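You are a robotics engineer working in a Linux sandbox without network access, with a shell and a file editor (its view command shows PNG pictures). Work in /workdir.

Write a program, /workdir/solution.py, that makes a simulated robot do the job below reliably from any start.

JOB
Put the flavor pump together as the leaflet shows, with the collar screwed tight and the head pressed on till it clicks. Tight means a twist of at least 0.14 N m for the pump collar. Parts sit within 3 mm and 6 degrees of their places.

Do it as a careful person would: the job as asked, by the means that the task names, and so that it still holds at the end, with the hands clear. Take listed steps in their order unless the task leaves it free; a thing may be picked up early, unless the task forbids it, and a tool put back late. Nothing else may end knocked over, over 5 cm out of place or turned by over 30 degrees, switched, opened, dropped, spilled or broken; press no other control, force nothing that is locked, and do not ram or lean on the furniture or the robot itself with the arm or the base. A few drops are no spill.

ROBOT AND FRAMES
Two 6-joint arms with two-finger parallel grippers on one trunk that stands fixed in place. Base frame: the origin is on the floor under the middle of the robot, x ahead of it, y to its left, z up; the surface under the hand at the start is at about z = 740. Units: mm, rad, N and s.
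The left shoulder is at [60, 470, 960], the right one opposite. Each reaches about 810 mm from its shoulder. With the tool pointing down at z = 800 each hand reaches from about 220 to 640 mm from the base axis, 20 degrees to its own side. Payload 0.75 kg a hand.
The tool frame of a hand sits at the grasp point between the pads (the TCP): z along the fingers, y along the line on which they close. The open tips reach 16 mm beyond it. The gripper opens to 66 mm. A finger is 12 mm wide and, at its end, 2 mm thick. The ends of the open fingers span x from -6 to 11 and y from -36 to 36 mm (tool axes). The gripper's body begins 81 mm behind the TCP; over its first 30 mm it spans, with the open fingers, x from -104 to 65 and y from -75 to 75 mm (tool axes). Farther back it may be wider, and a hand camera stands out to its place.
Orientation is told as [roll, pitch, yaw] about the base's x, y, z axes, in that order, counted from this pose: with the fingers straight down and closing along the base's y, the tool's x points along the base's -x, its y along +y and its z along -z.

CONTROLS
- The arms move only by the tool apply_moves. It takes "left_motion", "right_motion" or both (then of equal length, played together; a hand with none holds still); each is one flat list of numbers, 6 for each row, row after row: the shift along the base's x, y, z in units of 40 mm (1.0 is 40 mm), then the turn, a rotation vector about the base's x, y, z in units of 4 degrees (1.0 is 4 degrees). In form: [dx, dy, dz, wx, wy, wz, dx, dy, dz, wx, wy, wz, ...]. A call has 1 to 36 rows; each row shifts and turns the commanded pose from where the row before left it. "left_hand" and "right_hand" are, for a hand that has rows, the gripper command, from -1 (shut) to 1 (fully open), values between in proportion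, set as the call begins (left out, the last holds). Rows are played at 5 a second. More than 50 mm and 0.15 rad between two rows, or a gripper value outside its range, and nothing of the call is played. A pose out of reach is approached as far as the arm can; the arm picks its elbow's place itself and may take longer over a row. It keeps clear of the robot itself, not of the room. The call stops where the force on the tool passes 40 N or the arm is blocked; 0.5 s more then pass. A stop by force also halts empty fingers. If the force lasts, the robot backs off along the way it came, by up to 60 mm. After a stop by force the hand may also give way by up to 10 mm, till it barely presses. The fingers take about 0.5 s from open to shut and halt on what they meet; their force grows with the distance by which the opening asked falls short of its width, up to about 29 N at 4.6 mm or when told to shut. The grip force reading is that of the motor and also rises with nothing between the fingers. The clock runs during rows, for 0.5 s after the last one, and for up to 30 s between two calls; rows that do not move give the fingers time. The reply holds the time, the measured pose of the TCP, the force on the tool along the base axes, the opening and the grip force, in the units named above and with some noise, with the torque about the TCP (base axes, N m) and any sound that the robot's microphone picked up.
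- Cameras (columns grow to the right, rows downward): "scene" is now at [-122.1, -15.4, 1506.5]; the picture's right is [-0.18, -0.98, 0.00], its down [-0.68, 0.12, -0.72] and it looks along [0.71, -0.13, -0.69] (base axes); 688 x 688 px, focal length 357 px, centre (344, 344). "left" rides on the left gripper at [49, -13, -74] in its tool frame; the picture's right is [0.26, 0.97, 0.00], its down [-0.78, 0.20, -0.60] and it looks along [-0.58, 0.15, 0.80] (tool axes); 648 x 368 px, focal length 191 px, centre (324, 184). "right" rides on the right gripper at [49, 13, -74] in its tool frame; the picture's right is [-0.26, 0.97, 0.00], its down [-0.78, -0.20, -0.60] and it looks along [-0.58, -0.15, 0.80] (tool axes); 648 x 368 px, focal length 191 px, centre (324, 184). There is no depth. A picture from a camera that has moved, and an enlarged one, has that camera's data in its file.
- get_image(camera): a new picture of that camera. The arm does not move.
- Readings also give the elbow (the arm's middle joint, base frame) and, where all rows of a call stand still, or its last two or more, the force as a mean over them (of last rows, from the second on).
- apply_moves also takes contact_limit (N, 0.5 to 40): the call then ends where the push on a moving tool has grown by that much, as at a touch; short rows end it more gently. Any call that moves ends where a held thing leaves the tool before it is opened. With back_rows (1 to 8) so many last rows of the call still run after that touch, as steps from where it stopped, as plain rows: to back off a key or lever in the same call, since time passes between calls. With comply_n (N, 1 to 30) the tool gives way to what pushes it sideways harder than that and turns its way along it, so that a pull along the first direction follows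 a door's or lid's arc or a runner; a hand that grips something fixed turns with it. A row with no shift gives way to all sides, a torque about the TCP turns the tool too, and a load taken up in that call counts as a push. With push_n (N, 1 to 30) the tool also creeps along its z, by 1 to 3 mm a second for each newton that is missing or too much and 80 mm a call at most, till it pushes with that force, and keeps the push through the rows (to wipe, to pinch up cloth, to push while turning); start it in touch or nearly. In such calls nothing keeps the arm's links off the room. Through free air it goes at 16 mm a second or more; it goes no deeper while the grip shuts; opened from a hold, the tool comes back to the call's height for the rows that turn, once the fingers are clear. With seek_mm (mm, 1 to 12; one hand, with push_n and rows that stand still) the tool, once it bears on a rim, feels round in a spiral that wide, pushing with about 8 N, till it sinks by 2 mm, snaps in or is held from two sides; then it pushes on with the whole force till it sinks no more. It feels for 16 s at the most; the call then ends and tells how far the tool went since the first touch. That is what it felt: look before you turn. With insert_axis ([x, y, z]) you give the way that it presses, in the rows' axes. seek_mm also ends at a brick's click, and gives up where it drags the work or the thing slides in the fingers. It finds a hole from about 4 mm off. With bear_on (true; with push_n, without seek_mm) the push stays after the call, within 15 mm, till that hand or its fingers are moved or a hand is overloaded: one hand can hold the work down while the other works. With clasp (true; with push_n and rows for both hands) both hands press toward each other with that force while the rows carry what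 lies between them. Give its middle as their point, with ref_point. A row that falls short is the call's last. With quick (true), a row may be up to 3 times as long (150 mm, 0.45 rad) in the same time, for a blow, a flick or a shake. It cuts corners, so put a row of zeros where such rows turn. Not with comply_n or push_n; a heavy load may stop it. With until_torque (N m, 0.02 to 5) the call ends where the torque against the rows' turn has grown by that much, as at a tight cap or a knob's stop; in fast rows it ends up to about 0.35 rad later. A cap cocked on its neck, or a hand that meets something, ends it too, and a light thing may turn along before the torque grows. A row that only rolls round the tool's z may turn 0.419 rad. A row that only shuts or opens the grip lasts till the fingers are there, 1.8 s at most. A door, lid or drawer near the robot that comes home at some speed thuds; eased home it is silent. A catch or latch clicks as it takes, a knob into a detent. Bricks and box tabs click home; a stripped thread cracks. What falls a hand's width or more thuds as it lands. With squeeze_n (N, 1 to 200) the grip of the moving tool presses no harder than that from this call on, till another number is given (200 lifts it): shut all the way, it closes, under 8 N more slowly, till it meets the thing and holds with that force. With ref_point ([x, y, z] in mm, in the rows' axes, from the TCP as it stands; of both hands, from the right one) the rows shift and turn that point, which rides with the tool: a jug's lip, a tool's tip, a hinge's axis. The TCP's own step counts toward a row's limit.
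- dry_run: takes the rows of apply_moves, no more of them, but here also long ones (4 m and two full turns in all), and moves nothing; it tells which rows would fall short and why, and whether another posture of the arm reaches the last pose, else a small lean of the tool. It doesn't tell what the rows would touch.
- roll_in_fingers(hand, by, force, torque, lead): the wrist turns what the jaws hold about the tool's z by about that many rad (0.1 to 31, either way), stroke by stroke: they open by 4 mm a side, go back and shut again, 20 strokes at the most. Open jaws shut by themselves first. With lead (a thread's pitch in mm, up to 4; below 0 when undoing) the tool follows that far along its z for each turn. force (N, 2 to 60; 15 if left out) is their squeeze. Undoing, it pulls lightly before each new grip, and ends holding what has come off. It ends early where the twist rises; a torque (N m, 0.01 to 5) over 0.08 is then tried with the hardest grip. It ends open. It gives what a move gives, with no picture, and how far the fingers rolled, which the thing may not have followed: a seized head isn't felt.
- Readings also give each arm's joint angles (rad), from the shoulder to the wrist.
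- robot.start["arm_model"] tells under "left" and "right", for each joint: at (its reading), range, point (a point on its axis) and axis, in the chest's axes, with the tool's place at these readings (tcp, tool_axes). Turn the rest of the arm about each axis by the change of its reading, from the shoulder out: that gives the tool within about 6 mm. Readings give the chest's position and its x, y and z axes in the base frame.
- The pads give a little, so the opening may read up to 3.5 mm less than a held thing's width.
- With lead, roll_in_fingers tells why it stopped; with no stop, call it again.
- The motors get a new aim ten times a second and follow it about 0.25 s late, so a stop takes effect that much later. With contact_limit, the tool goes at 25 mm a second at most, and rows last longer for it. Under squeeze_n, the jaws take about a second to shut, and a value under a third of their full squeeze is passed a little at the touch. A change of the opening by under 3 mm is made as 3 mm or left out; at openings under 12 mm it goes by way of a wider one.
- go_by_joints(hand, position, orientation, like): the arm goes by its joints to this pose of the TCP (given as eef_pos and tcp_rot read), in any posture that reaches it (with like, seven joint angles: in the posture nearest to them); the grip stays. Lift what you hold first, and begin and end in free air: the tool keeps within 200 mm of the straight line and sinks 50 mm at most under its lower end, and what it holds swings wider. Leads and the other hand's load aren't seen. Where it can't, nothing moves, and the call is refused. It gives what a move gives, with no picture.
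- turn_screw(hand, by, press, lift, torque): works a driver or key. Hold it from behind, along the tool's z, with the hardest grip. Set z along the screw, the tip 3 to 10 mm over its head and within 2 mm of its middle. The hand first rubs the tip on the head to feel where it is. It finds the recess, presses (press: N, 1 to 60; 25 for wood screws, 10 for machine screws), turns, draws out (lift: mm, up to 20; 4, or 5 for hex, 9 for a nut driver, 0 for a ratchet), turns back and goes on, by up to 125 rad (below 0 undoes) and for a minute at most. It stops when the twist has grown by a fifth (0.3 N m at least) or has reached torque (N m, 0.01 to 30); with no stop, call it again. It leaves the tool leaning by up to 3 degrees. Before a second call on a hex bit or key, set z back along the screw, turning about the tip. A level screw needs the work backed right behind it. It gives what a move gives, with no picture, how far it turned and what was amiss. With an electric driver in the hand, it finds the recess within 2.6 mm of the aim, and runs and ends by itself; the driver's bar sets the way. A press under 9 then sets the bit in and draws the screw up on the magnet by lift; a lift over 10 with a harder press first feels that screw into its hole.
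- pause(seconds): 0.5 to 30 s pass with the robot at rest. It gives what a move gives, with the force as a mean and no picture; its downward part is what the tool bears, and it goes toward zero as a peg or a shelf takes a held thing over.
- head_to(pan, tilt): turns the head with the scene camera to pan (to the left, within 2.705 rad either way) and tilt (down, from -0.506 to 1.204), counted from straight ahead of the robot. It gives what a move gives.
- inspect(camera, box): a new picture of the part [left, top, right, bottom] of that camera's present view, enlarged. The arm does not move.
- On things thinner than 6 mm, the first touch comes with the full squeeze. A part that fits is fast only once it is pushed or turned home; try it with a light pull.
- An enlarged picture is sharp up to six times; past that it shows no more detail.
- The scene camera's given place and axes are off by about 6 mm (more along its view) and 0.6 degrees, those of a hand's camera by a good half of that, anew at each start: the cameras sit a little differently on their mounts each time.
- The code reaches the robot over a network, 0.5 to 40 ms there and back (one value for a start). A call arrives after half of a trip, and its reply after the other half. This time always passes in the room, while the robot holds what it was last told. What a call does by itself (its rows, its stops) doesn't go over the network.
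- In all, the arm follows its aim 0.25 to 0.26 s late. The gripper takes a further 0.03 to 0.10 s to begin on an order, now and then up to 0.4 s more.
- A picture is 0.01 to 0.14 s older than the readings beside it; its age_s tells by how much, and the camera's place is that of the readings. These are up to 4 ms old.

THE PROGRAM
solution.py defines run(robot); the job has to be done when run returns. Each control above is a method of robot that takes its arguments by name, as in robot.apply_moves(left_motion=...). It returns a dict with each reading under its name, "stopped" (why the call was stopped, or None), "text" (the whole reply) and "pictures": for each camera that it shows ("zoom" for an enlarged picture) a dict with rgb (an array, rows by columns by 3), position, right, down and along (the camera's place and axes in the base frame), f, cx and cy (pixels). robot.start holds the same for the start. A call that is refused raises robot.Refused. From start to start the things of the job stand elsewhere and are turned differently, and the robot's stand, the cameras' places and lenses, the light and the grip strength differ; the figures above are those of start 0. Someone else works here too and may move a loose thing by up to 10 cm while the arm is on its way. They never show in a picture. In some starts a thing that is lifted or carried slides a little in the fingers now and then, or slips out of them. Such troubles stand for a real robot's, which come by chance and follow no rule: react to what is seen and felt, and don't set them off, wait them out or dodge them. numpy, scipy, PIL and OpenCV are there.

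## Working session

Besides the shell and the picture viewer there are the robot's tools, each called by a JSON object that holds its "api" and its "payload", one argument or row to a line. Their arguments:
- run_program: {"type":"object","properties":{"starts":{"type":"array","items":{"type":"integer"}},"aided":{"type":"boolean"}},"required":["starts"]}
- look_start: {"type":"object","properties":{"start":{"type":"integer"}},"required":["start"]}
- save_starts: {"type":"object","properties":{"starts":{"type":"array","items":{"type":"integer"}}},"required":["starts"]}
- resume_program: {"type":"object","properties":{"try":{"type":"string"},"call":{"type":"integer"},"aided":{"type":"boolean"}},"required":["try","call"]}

Start 0 reads:
clock: 0.0
left_eef_pos: [396.3, 128.7, 959.0]
left_tcp_rot: [0.009, 0.012, -0.002]
left_wrist_force: [0.1, 0.0, -0.5]
left_torque: [-0.02, 0.0, 0.03]
left_finger_gap: 66.0
left_grasp_force: 0.1
left_joint angles: [0.792, 0.456, 0.0, 1.264, 0.002, 1.438, 0.789]
left_elbow: [189.9, 338.0, 1202.9]
right_eef_pos: [348.2, -230.3, 1082.0]
right_tcp_rot: [-0.009, 0.01, 0.004]
right_wrist_force: [0.9, -0.5, -0.8]
right_torque: [0.0, -0.01, 0.02]
right_finger_gap: 66.0
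right_grasp_force: 0.1
right_joint angles: [0.693, 0.065, 0.0, 1.419, 0.0, 1.672, 0.689]
right_elbow: [121.1, -420.1, 1255.9]
chest position: [0.2, -0.1, 959.9]
chest axes: [[1.0, 0.0004, 0.0], [-0.0004, 1.0, 0.0], [0.0, 0.0, 1.0]]
head pan, tilt: [-0.18, 0.768]
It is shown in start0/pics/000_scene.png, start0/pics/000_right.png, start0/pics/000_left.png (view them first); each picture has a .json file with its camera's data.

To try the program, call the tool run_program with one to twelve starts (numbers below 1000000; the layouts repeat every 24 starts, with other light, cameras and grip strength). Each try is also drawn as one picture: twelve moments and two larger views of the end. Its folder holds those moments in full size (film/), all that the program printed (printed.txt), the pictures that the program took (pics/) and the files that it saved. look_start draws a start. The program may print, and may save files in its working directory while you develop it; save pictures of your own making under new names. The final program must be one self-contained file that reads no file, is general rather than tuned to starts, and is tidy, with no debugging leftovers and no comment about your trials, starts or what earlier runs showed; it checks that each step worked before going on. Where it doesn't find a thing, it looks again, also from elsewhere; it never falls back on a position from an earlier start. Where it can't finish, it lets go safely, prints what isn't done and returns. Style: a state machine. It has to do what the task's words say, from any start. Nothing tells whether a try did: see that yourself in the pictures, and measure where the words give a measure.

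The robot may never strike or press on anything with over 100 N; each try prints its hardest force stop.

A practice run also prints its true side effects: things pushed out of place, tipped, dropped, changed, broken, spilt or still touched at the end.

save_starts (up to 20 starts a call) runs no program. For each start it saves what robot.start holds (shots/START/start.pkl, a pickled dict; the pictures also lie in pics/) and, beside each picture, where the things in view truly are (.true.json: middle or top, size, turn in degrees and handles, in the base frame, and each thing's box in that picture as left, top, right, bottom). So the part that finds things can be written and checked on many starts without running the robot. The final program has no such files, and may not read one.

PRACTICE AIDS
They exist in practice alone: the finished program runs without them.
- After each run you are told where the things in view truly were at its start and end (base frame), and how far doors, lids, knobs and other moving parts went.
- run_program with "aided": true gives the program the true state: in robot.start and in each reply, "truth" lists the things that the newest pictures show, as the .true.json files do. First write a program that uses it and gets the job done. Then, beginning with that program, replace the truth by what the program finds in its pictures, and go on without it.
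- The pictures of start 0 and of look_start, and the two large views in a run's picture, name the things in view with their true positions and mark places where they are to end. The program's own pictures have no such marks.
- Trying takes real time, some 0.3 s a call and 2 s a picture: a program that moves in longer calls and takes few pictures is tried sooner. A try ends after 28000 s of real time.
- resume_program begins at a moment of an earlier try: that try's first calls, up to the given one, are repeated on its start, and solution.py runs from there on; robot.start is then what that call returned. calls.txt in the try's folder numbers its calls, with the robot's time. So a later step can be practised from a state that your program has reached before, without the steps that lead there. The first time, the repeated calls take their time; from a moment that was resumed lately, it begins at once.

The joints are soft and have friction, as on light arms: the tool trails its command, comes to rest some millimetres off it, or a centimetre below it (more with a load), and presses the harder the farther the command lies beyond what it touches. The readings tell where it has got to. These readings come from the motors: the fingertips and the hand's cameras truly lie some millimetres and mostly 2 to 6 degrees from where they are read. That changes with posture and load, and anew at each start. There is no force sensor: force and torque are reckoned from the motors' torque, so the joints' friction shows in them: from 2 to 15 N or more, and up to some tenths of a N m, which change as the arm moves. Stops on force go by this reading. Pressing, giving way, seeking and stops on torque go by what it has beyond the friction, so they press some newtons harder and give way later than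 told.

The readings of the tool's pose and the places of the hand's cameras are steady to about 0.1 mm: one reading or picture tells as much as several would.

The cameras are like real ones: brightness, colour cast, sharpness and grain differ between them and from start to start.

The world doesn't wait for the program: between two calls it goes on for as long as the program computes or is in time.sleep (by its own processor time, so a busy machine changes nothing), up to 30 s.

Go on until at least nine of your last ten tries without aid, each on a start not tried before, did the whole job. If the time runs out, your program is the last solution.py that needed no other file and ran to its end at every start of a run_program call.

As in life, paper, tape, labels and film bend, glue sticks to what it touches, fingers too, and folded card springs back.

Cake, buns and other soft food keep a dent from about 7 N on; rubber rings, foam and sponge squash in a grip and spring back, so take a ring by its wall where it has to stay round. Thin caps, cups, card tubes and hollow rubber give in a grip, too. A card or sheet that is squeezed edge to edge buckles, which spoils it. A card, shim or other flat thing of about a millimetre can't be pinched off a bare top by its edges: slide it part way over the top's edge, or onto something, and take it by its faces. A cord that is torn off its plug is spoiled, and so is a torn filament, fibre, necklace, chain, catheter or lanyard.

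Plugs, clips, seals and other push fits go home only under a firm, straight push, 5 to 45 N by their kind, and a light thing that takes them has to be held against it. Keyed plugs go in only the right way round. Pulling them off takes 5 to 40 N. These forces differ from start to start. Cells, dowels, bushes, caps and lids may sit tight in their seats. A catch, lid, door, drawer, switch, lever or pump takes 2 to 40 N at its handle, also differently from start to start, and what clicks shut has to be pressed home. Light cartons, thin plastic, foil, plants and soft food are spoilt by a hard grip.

```bash
cd /workdir; ls -laR . | head -50; cat start0/pics/*.json; nproc; python3 -V
```

```text
.:
total 16
drwxr-xr-x  4 agent agent 4096 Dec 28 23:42 .
drwxr-xr-x 22 root  root  4096 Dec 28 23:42 ..
drwxr-xr-x  2 agent agent 4096 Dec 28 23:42 pics
drwxr-xr-x  3 agent agent 4096 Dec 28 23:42 start0

./pics:
total 8
drwxr-xr-x 2 agent agent 4096 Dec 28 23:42 .
drwxr-xr-x 4 agent agent 4096 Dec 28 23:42 ..

./start0:
total 12
drwxr-xr-x 3 agent agent 4096 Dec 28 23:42 .
drwxr-xr-x 4 agent agent 4096 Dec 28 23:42 ..
drwxr-xr-x 2 agent agent 4096 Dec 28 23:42 pics

./start0/pics:
total 1300
drwxr-xr-x 2 agent agent   4096 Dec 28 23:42 .
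drwxr-xr-x 3 agent agent   4096 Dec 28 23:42 ..
-rw-r--r-- 1 agent agent    195 Jan  1  1970 000_left.json
-rw-r--r-- 1 agent agent 292503 Jan  1  1970 000_left.png
-rw-r--r-- 1 agent agent    199 Jan  1  1970 000_right.json
-rw-r--r-- 1 agent agent 319278 Jan  1  1970 000_right.png
-rw-r--r-- 1 agent agent    196 Jan  1  1970 000_scene.json
-rw-r--r-- 1 agent agent 695693 Jan  1  1970 000_scene.png
{"position": [349.5, 115.2, 1033.0], "right": [-0.2524, 0.9676, 0.0113], "down": [0.783, 0.1974, 0.5898], "along": [0.5685, 0.1578, -0.8074], "f": 190.7, "cx": 324.0, "cy": 184.0, "age_s": 0.035}{"position": [300.8, -217.2, 1156.4], "right": [0.2529, 0.9674, -0.0123], "down": [0.7818, -0.1968, 0.5915], "along": [0.5699, -0.1592, -0.8062], "f": 190.7, "cx": 324.0, "cy": 184.0, "age_s": 0.045}{"position": [-122.1, -15.4, 1506.5], "right": [-0.1782, -0.984, 0.0], "down": [-0.6829, 0.1237, -0.7199], "along": [0.7084, -0.1283, -0.694], "f": 356.9, "cx": 344.0, "cy": 344.0, "age_s": 0.027}2
Python 3.13.15
```

View /workdir/start0/pics/000_scene.png

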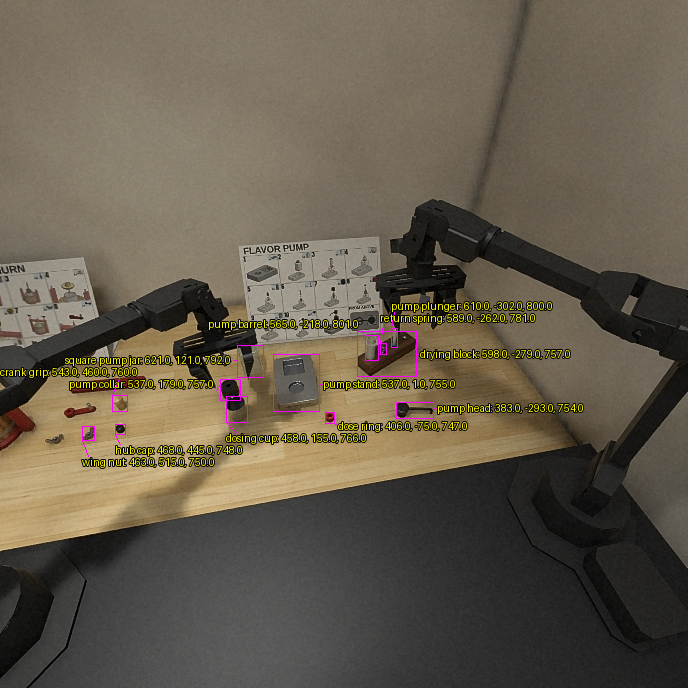

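View /workdir/start0/pics/000_right.png

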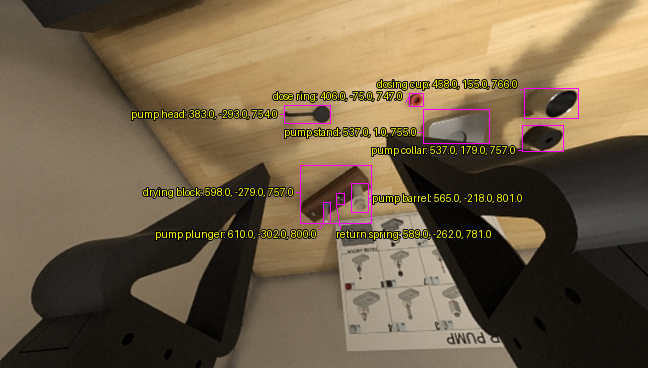

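View /workdir/start0/pics/000_left.png

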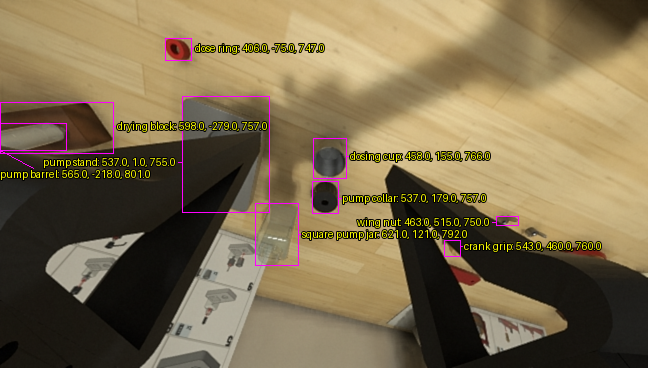

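{"api": "save_starts", "payload": {
  "starts": [0,1,2,3,4,5,6,7,8,9,10,11]
}}

```text
shots/0: start.pkl, pics/000_scene.true.json, pics/000_right.true.json, pics/000_left.true.json
shots/1: start.pkl, pics/000_scene.true.json, pics/000_right.true.json, pics/000_left.true.json
shots/2: start.pkl, pics/000_scene.true.json, pics/000_right.true.json, pics/000_left.true.json
shots/3: start.pkl, pics/000_scene.true.json, pics/000_right.true.json, pics/000_left.true.json
shots/4: start.pkl, pics/000_scene.true.json, pics/000_right.true.json, pics/000_left.true.json
shots/5: start.pkl, pics/000_scene.true.json, pics/000_right.true.json, pics/000_left.true.json
shots/6: start.pkl, pics/000_scene.true.json, pics/000_right.true.json, pics/000_left.true.json
shots/7: start.pkl, pics/000_scene.true.json, pics/000_right.true.json, pics/000_left.true.json
shots/8: start.pkl, pics/000_scene.true.json, pics/000_right.true.json, pics/000_left.true.json
shots/9: start.pkl, pics/000_scene.true.json, pics/000_right.true.json, pics/000_left.true.json
shots/10: start.pkl, pics/000_scene.true.json, pics/000_right.true.json, pics/000_left.true.json
shots/11: start.pkl, pics/000_scene.true.json, pics/000_right.true.json, pics/000_left.true.json
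```

```bash
cd /workdir; cat > solution.py <<'EOF'
import pickle
def run(robot):
    print({k:v for k,v in robot.start.items() if k not in('pictures',)})
    r=robot.inspect(camera="scene",box=[232,228,392,348])
    print(r['text'])
    print({k:v for k,v in r['pictures']['zoom'].items() if k!='rgb'}, r['pictures']['zoom']['rgb'].shape)
    robot.inspect(camera="scene",box=[236,236,316,316])
    robot.inspect(camera="scene",box=[306,232,386,312])
    robot.inspect(camera="scene",box=[240,276,320,356])
    robot.inspect(camera="scene",box=[306,272,386,352])
    robot.inspect(camera="scene",box=[340,310,440,430])
    robot.inspect(camera="scene",box=[210,330,340,430])
EOF
```

```text
(no output)
```

{"api": "run_program", "payload": {
  "starts": [0],
  "aided": true
}}

```text
start 0: the program ran to its end; ended at 0 s after 7 calls; force stops 0; side effects: none; picture: runs/002_start0/film.png
truly, at the start (base frame, mm): pump stand middle [537.0, 1.0, 755.0], turned -89.0 degrees; square pump jar middle [621.0, 121.0, 792.0], turned -82.0 degrees; pump barrel middle [565.0, -218.0, 801.0], turned -62.0 degrees; return spring middle [589.0, -262.0, 781.0], turned -62.0 degrees; pump plunger middle [610.0, -302.0, 800.0], turned -62.0 degrees; dose ring middle [406.0, -75.0, 747.0], turned -78.0 degrees; dosing cup middle [458.0, 155.0, 766.0], turned -104.0 degrees; pump collar middle [537.0, 179.0, 757.0], turned -117.0 degrees; pump head middle [383.0, -293.0, 754.0], turned -10.0 degrees; hub cap middle [468.0, 445.0, 748.0], turned -90.0 degrees; drying block middle [598.0, -279.0, 757.0], turned -62.0 degrees; crank grip middle [543.0, 460.0, 760.0], turned -90.0 degrees; wing nut middle [463.0, 515.0, 750.0], turned -20.0 degrees
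truly, at the end (base frame, mm): pump stand middle [537.0, 1.0, 755.0], turned -89.0 degrees; square pump jar middle [621.0, 121.0, 792.0], turned -82.0 degrees; pump barrel middle [565.0, -218.0, 801.0], turned -62.0 degrees; return spring middle [589.0, -262.0, 781.0], turned -62.0 degrees; pump plunger middle [610.0, -302.0, 800.0], turned -62.0 degrees; dose ring middle [406.0, -75.0, 747.0], turned -78.0 degrees; dosing cup middle [458.0, 155.0, 766.0], turned -104.0 degrees; pump collar middle [537.0, 179.0, 757.0], turned -117.0 degrees; pump head middle [383.0, -293.0, 754.0], turned -10.0 degrees; hub cap middle [468.0, 445.0, 748.0], turned -90.0 degrees; drying block middle [598.0, -279.0, 757.0], turned -62.0 degrees; crank grip middle [543.0, 460.0, 760.0], turned -90.0 degrees; wing nut middle [463.0, 515.0, 750.0], turned -20.0 degrees
 head', 'centre': [383.0, -293.0, 754.0], 'size': [34.0, 99.0, 28.0], 'yaw': -10.0, 'tilt': 0, 'foot_top_z': [740.0, 768.0]}, {'name': 'hub cap', 'centre': [468.0, 445.0, 748.0], 'size': [19.0, 19.0, 17.0], 'yaw': -90.0, 'tilt': 0, 'foot_top_z': [740.0, 757.0]}, {'name': 'drying block', 'centre': [598.0, -279.0, 757.0], 'size': [190.0, 60.0, 34.0], 'yaw': -62.0, 'tilt': 0, 'foot_top_z': [740.0, 774.0]}, {'name': 'crank grip', 'centre': [543.0, 460.0, 760.0], 'size': [26.0, 26.0, 41.0], 'yaw': -90.0, 'tilt': 0, 'foot_top_z': [740.0, 781.0]}, {'name': 'wing nut', 'centre': [463.0, 515.0, 750.0], 'size': [36.0, 16.0, 20.0], 'yaw': -20.0, 'tilt': 0, 'foot_top_z': [740.0, 759.0]}], 'arm_model': {'left': {'at': [0.7922, 0.45588, 0.0, 1.26362, 0.00209, 1.43745, 0.78819], 'range': [[-3.05433, 3.05433], [-1.81514, 1.22173], [0.0, 0.0], [0.03491, 3.10669], [-3.05433, 3.05433], [-1.8326, 2.19911], [-3.05433, 3.05433]], 'point': [[60.0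, 470.0, -48.1], [60.0, 470.0, 0.0], [60.0, 470.0, 0.0], [190.3, 337.9, 243.2], [329.2, 197.1, 213.5], [398.6, 126.7, 198.7], [397.4, 127.7, 94.0]], 'axis': [[0.0, 0.0, -1.0], [0.7119, 0.7022, 0.0], [0.0, 0.0, 0.0], [0.7119, 0.7022, 0.0], [-0.6945, 0.7041, 0.1481], [0.7117, 0.7025, -0.0021], [0.0123, -0.0095, 0.9999]], 'slides': [False, False, False, False, False, False, False], 'tcp': [396.3, 128.6, -1.0], 'tool_axes': [[-0.9999, 0.003, 0.0115], [0.0031, 1.0, 0.0095], [-0.0115, 0.0095, -0.9999]]}, 'right': {'at': [0.69324, 0.06458, 0.0, 1.41878, -0.0007, 1.67237, 0.68888], 'range': [[-3.05433, 3.05433], [-1.81514, 1.22173], [0.0, 0.0], [0.03491, 3.10669], [-3.05433, 3.05433], [-1.8326, 2.19911], [-3.05433, 3.05433]], 'point': [[60.0, -470.0, -48.0], [60.0, -470.0, 0.0], [60.0, -470.0, 0.0], [120.6, -419.7, 295.5], [273.8, -292.3, 313.0], [350.5, -228.7, 321.8], [349.4, -229.7, 217.0]], 'axis': [[0.0, 0.0, 1.0], [-0.6391, 0.7691, 0.0], [0.0, 0.0, 0.0], [-0.6391, 0.7691, 0.0], [0.7662, 0.6366, 0.0874], [-0.639, 0.7692, -0.0007], [-0.0104, -0.0096, -0.9999]], 'slides': [False, False, False, False, False, False, False], 'tcp': [348.4, -230.6, 122.0], 'tool_axes': [[-0.9999, -0.0034, 0.0097], [-0.0035, 0.9999, -0.0095], [-0.0096, -0.0096, -0.9999]]}}}
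4.30 times; it has an f, cx and cy of its own
{'position': array([-122.1,  -15.4, 1506.5]), 'right': array([-0.1785, -0.9839,  0.    ]), 'down': array([-0.6829,  0.1239, -0.7199]), 'along': array([ 0.7084, -0.1285, -0.694 ]), 'f': 1534.7, 'cx': 481.6, 'cy': 584.8, 'age_s': 0.033} (688, 688, 3)
```

```bash
cd /workdir; ls -R runs/002_start0; cat runs/002_start0/calls.txt; head -c 3000 runs/002_start0/printed.txt; echo; cat shots/0/pics/000_scene.true.json
```

```text
runs/002_start0:
calls.txt
film
film.png
pics
printed.txt
solution.py

runs/002_start0/film:
00_0s.png
01_0s.png
02_0s.png
03_0s.png
04_0s.png
05_0s.png
06_0s.png
07_0s.png
08_0s.png
09_0s.png
10_0s.png
11_0s.png

runs/002_start0/pics:
000_left.json
000_left.png
000_right.json
000_right.png
000_scene.json
000_scene.png
001_zoom.json
001_zoom.png
002_zoom.json
002_zoom.png
003_zoom.json
003_zoom.png
004_zoom.json
004_zoom.png
005_zoom.json
005_zoom.png
006_zoom.json
006_zoom.png
007_zoom.json
007_zoom.png
1 0.0 s inspect
2 0.1 s inspect
3 0.1 s inspect
4 0.1 s inspect
5 0.1 s inspect
6 0.2 s inspect
7 0.2 s inspect
{'stopped': None, 'text': 'clock: 0.0\nleft_eef_pos: [396.3, 128.7, 959.0]\nleft_tcp_rot: [0.009, 0.012, -0.002]\nleft_wrist_force: [0.1, 0.0, -0.5]\nleft_torque: [-0.02, 0.0, 0.03]\nleft_finger_gap: 66.0\nleft_grasp_force: 0.1\nleft_joint angles: [0.792, 0.456, 0.0, 1.264, 0.002, 1.438, 0.789]\nleft_elbow: [189.9, 338.0, 1202.9]\nright_eef_pos: [348.2, -230.3, 1082.0]\nright_tcp_rot: [-0.009, 0.01, 0.004]\nright_wrist_force: [0.9, -0.5, -0.8]\nright_torque: [0.0, -0.01, 0.02]\nright_finger_gap: 66.0\nright_grasp_force: 0.1\nright_joint angles: [0.693, 0.065, 0.0, 1.419, 0.0, 1.672, 0.689]\nright_elbow: [121.1, -420.1, 1255.9]\nchest position: [0.2, -0.1, 959.9]\nchest axes: [[1.0, 0.0004, 0.0], [-0.0004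, 1.0, 0.0], [0.0, 0.0, 1.0]]\nhead pan, tilt: [-0.18, 0.768]', 'clock': 0.0, 'left_eef_pos': [396.3, 128.7, 959.0], 'left_tcp_rot': [0.009, 0.012, -0.002], 'left_wrist_force': [0.1, 0.0, -0.5], 'left_torque': [-0.02, 0.0, 0.03], 'left_finger_gap': 66.0, 'left_grasp_force': 0.1, 'left_joint angles': [0.792, 0.456, 0.0, 1.264, 0.002, 1.438, 0.789], 'left_elbow': [189.9, 338.0, 1202.9], 'right_eef_pos': [348.2, -230.3, 1082.0], 'right_tcp_rot': [-0.009, 0.01, 0.004], 'right_wrist_force': [0.9, -0.5, -0.8], 'right_torque': [0.0, -0.01, 0.02], 'right_finger_gap': 66.0, 'right_grasp_force': 0.1, 'right_joint angles': [0.693, 0.065, 0.0, 1.419, 0.0, 1.672, 0.689], 'right_elbow': [121.1, -420.1, 1255.9], 'chest position': [0.2, -0.1, 959.9], 'chest axes': [[1.0, 0.0004, 0.0], [-0.0004, 1.0, 0.0], [0.0, 0.0, 1.0]], 'head pan, tilt': [-0.18, 0.768], 'truth': [{'name': 'pump stand', 'centre': [537.0, 1.0, 755.0], 'size': [110.0, 170.0, 30.0], 'yaw': -89.0, 'tilt': 0, 'foot_top_z': [740.0, 770.0]}, {'name': 'square pump jar', 'centre': [621.0, 121.0, 792.0], 'size': [56.0, 56.0, 105.0], 'yaw': -82.0, 'tilt': 0, 'foot_top_z': [740.0, 845.0]}, {'name': 'pump barrel', 'centre': [565.0, -218.0, 801.0], 'size': [35.0, 35.0, 110.0], 'yaw': -62.0, 'tilt': 0, 'foot_top_z': [746.0, 856.0]}, {'name': 'return spring', 'centre': [589.0, -262.0, 781.0], 'size': [18.0, 18.0, 38.0], 'yaw': -62.0, 'tilt': 0, 'foot_top_z': [762.0, 800.0]}, {'name': 'pump plunger', 'centre': [610.0, -302.0, 800.0], 'size': [18.0, 18.0, 74.0], 'yaw': -62.0, 'tilt': 0, 'foot_top_z': [763.0, 837.0]}, {'name': 'dose ring', 'centre': [406.0, -75.0, 747.0], 'size': [22.0, 22.0, 14.0], 'yaw': -78.0, 'tilt': 0, 'foot_top_z': [740.0, 754.0]}, {'name': 'dosing cup', 'centre': [458.0, 155.0, 766.0], 'size': [47.0, 46.0, 52.0],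 'yaw': -104.0, 'tilt': 0, 'foot_top_z': [740.0, 792.0]}, {'name': 'pump collar', 'centre': [537.0, 179.0, 757.0], 'size': [45.0, 45.0, 34.0], 'yaw': -117.0, 'tilt': 0, 'foot_top_z': [740.0, 774.0]}, {'name': 'pump head', 'centre': [383.0, -293.0, 754.0], 'size': [34.0, 99.0, 28.0], 'yaw': -10.0, 'tilt': 0, 'foot_top_z': [740.0, 768.0]}, {'name': 'hub cap', 'centre': [468.0, 445.0, 748.0], 'size': [19.0, 19.0, 17.0], 'yaw': -90.0, 'tilt': 0, 'foot_top_z': [740.0, 757.0]}, {'name': 
{"time_s": 0.0, "things": [{"name": "pump stand", "centre": [537.0, 1.0, 755.0], "size": [110.0, 170.0, 30.0], "yaw": -89.0, "tilt": 0, "foot_top_z": [740.0, 770.0], "box": [273, 354, 319, 411]}, {"name": "square pump jar", "centre": [621.0, 121.0, 792.0], "size": [56.0, 56.0, 105.0], "yaw": -82.0, "tilt": 0, "foot_top_z": [740.0, 845.0], "box": [237, 345, 263, 377]}, {"name": "pump barrel", "centre": [565.0, -218.0, 801.0], "size": [35.0, 35.0, 110.0], "yaw": -62.0, "tilt": 0, "foot_top_z": [746.0, 856.0], "box": [365, 335, 378, 360]}, {"name": "return spring", "centre": [589.0, -262.0, 781.0], "size": [18.0, 18.0, 38.0], "yaw": -62.0, "tilt": 0, "foot_top_z": [762.0, 800.0], "box": [380, 343, 386, 354]}, {"name": "pump plunger", "centre": [610.0, -302.0, 800.0], "size": [18.0, 18.0, 74.0], "yaw": -62.0, "tilt": 0, "foot_top_z": [763.0, 837.0], "box": [391, 328, 397, 347]}, {"name": "dose ring", "centre": [406.0, -75.0, 747.0], "size": [22.0, 22.0, 14.0], "yaw": -78.0, "tilt": 0, "foot_top_z": [740.0, 754.0], "box": [325, 412, 334, 423]}, {"name": "dosing cup", "centre": [458.0, 155.0, 766.0], "size": [47.0, 46.0, 52.0], "yaw": -104.0, "tilt": 0, "foot_top_z": [740.0, 792.0], "box": [226, 396, 247, 422]}, {"name": "pump collar", "centre": [537.0, 179.0, 757.0], "size": [45.0, 45.0, 34.0], "yaw":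 -117.0, "tilt": 0, "foot_top_z": [740.0, 774.0], "box": [220, 379, 240, 400]}, {"name": "pump head", "centre": [383.0, -293.0, 754.0], "size": [34.0, 99.0, 28.0], "yaw": -10.0, "tilt": 0, "foot_top_z": [740.0, 768.0], "box": [396, 402, 433, 418]}, {"name": "hub cap", "centre": [468.0, 445.0, 748.0], "size": [19.0, 19.0, 17.0], "yaw": -90.0, "tilt": 0, "foot_top_z": [740.0, 757.0], "box": [115, 424, 125, 434]}, {"name": "drying block", "centre": [598.0, -279.0, 757.0], "size": [190.0, 60.0, 34.0], "yaw": -62.0, "tilt": 0, "foot_top_z": [740.0, 774.0], "box": [357, 331, 416, 376]}, {"name": "crank grip", "centre": [543.0, 460.0, 760.0], "size": [26.0, 26.0, 41.0], "yaw": -90.0, "tilt": 0, "foot_top_z": [740.0, 781.0], "box": [112, 395, 127, 411]}, {"name": "wing nut", "centre": [463.0, 515.0, 750.0], "size": [36.0, 16.0, 20.0], "yaw": -20.0, "tilt": 0, "foot_top_z": [740.0, 759.0], "box": [82, 426, 94, 440]}]}
```

View /workdir/runs/002_start0/pics/001_zoom.png

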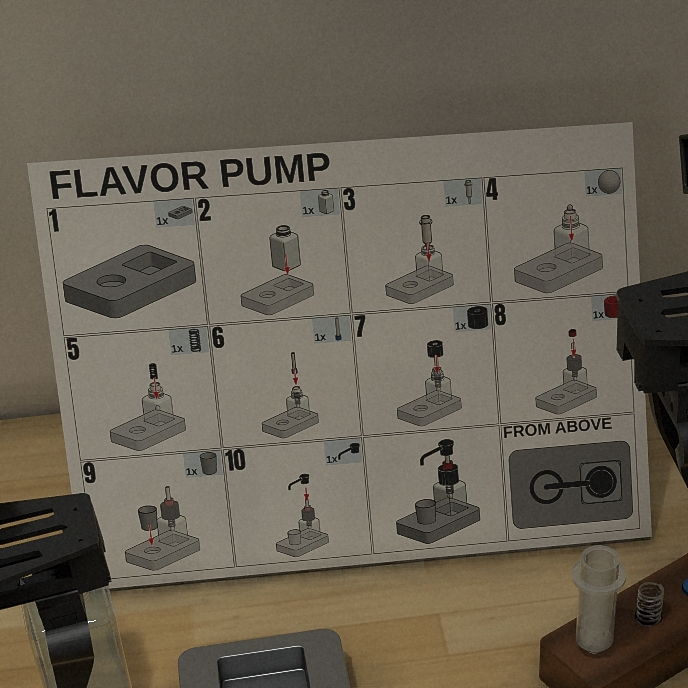

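View /workdir/runs/002_start0/pics/002_zoom.png

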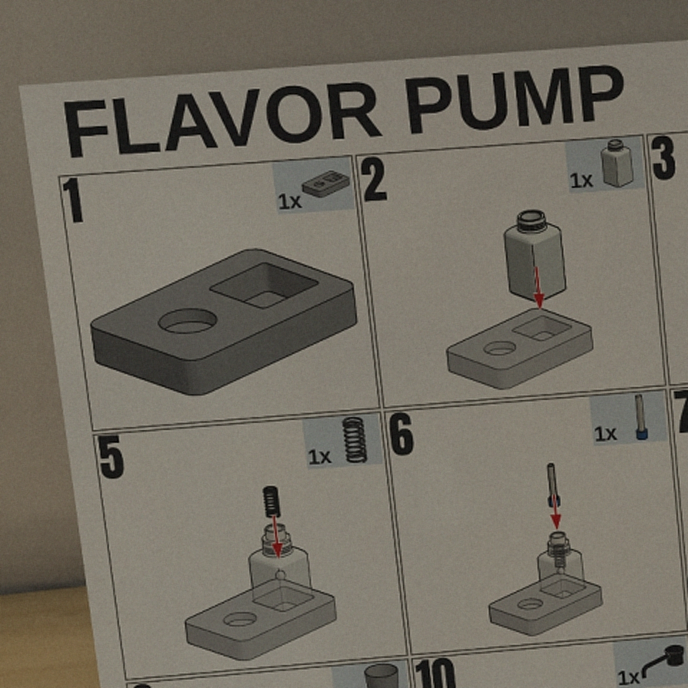

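View /workdir/runs/002_start0/pics/003_zoom.png

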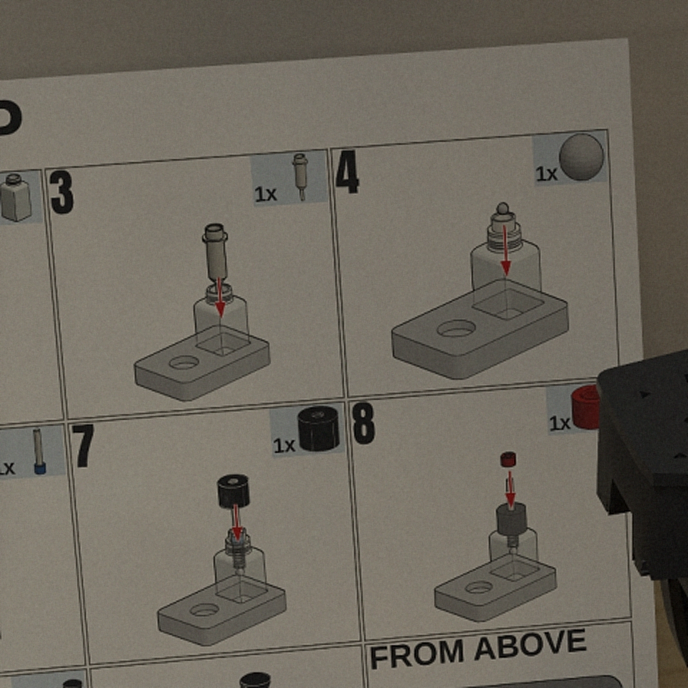

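View /workdir/runs/002_start0/pics/006_zoom.png

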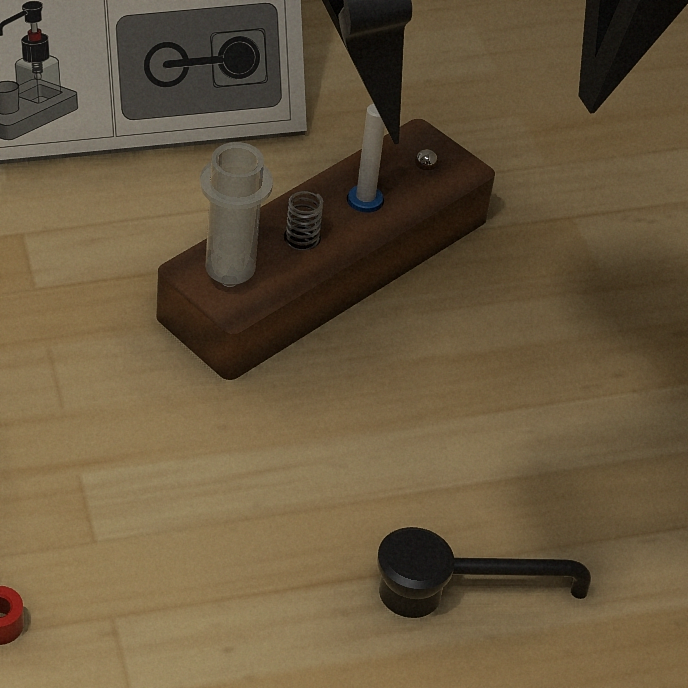

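View /workdir/runs/002_start0/pics/007_zoom.png

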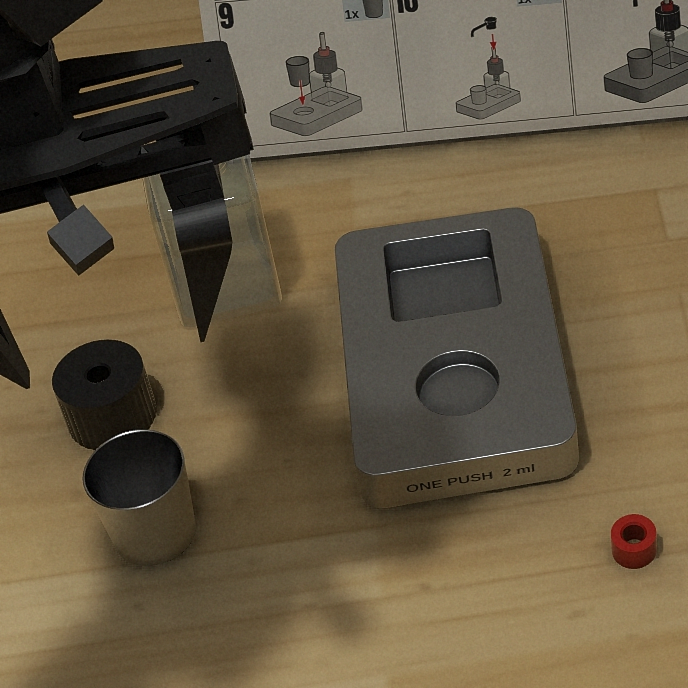

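View /workdir/runs/002_start0/film.png

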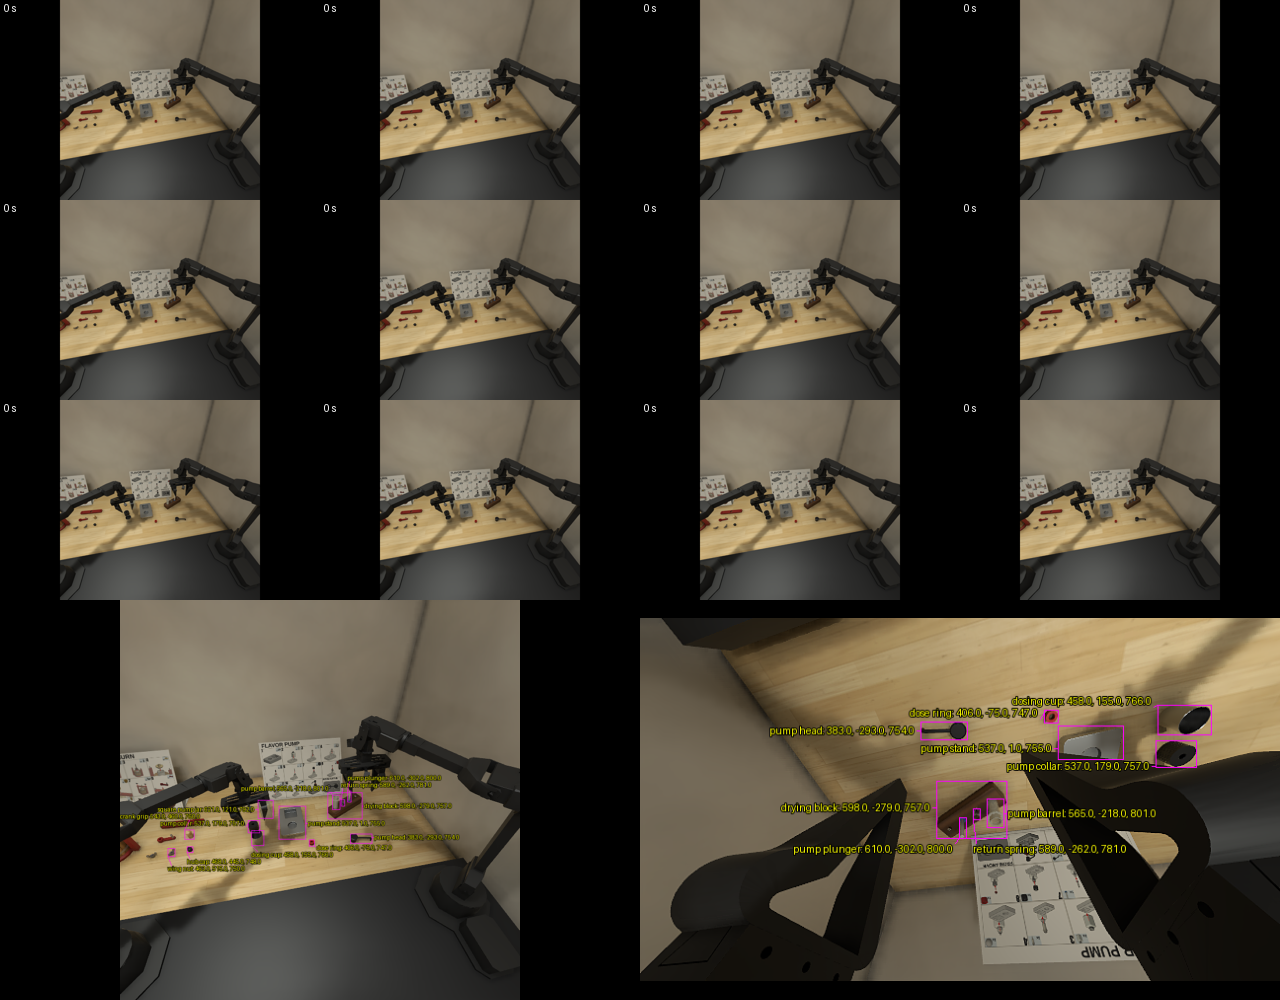

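{"api": "save_starts", "payload": {
  "starts": [12,13]
}}

```text
shots/12: start.pkl, pics/000_scene.true.json, pics/000_right.true.json, pics/000_left.true.json
shots/13: start.pkl, pics/000_scene.true.json, pics/000_right.true.json, pics/000_left.true.json
```

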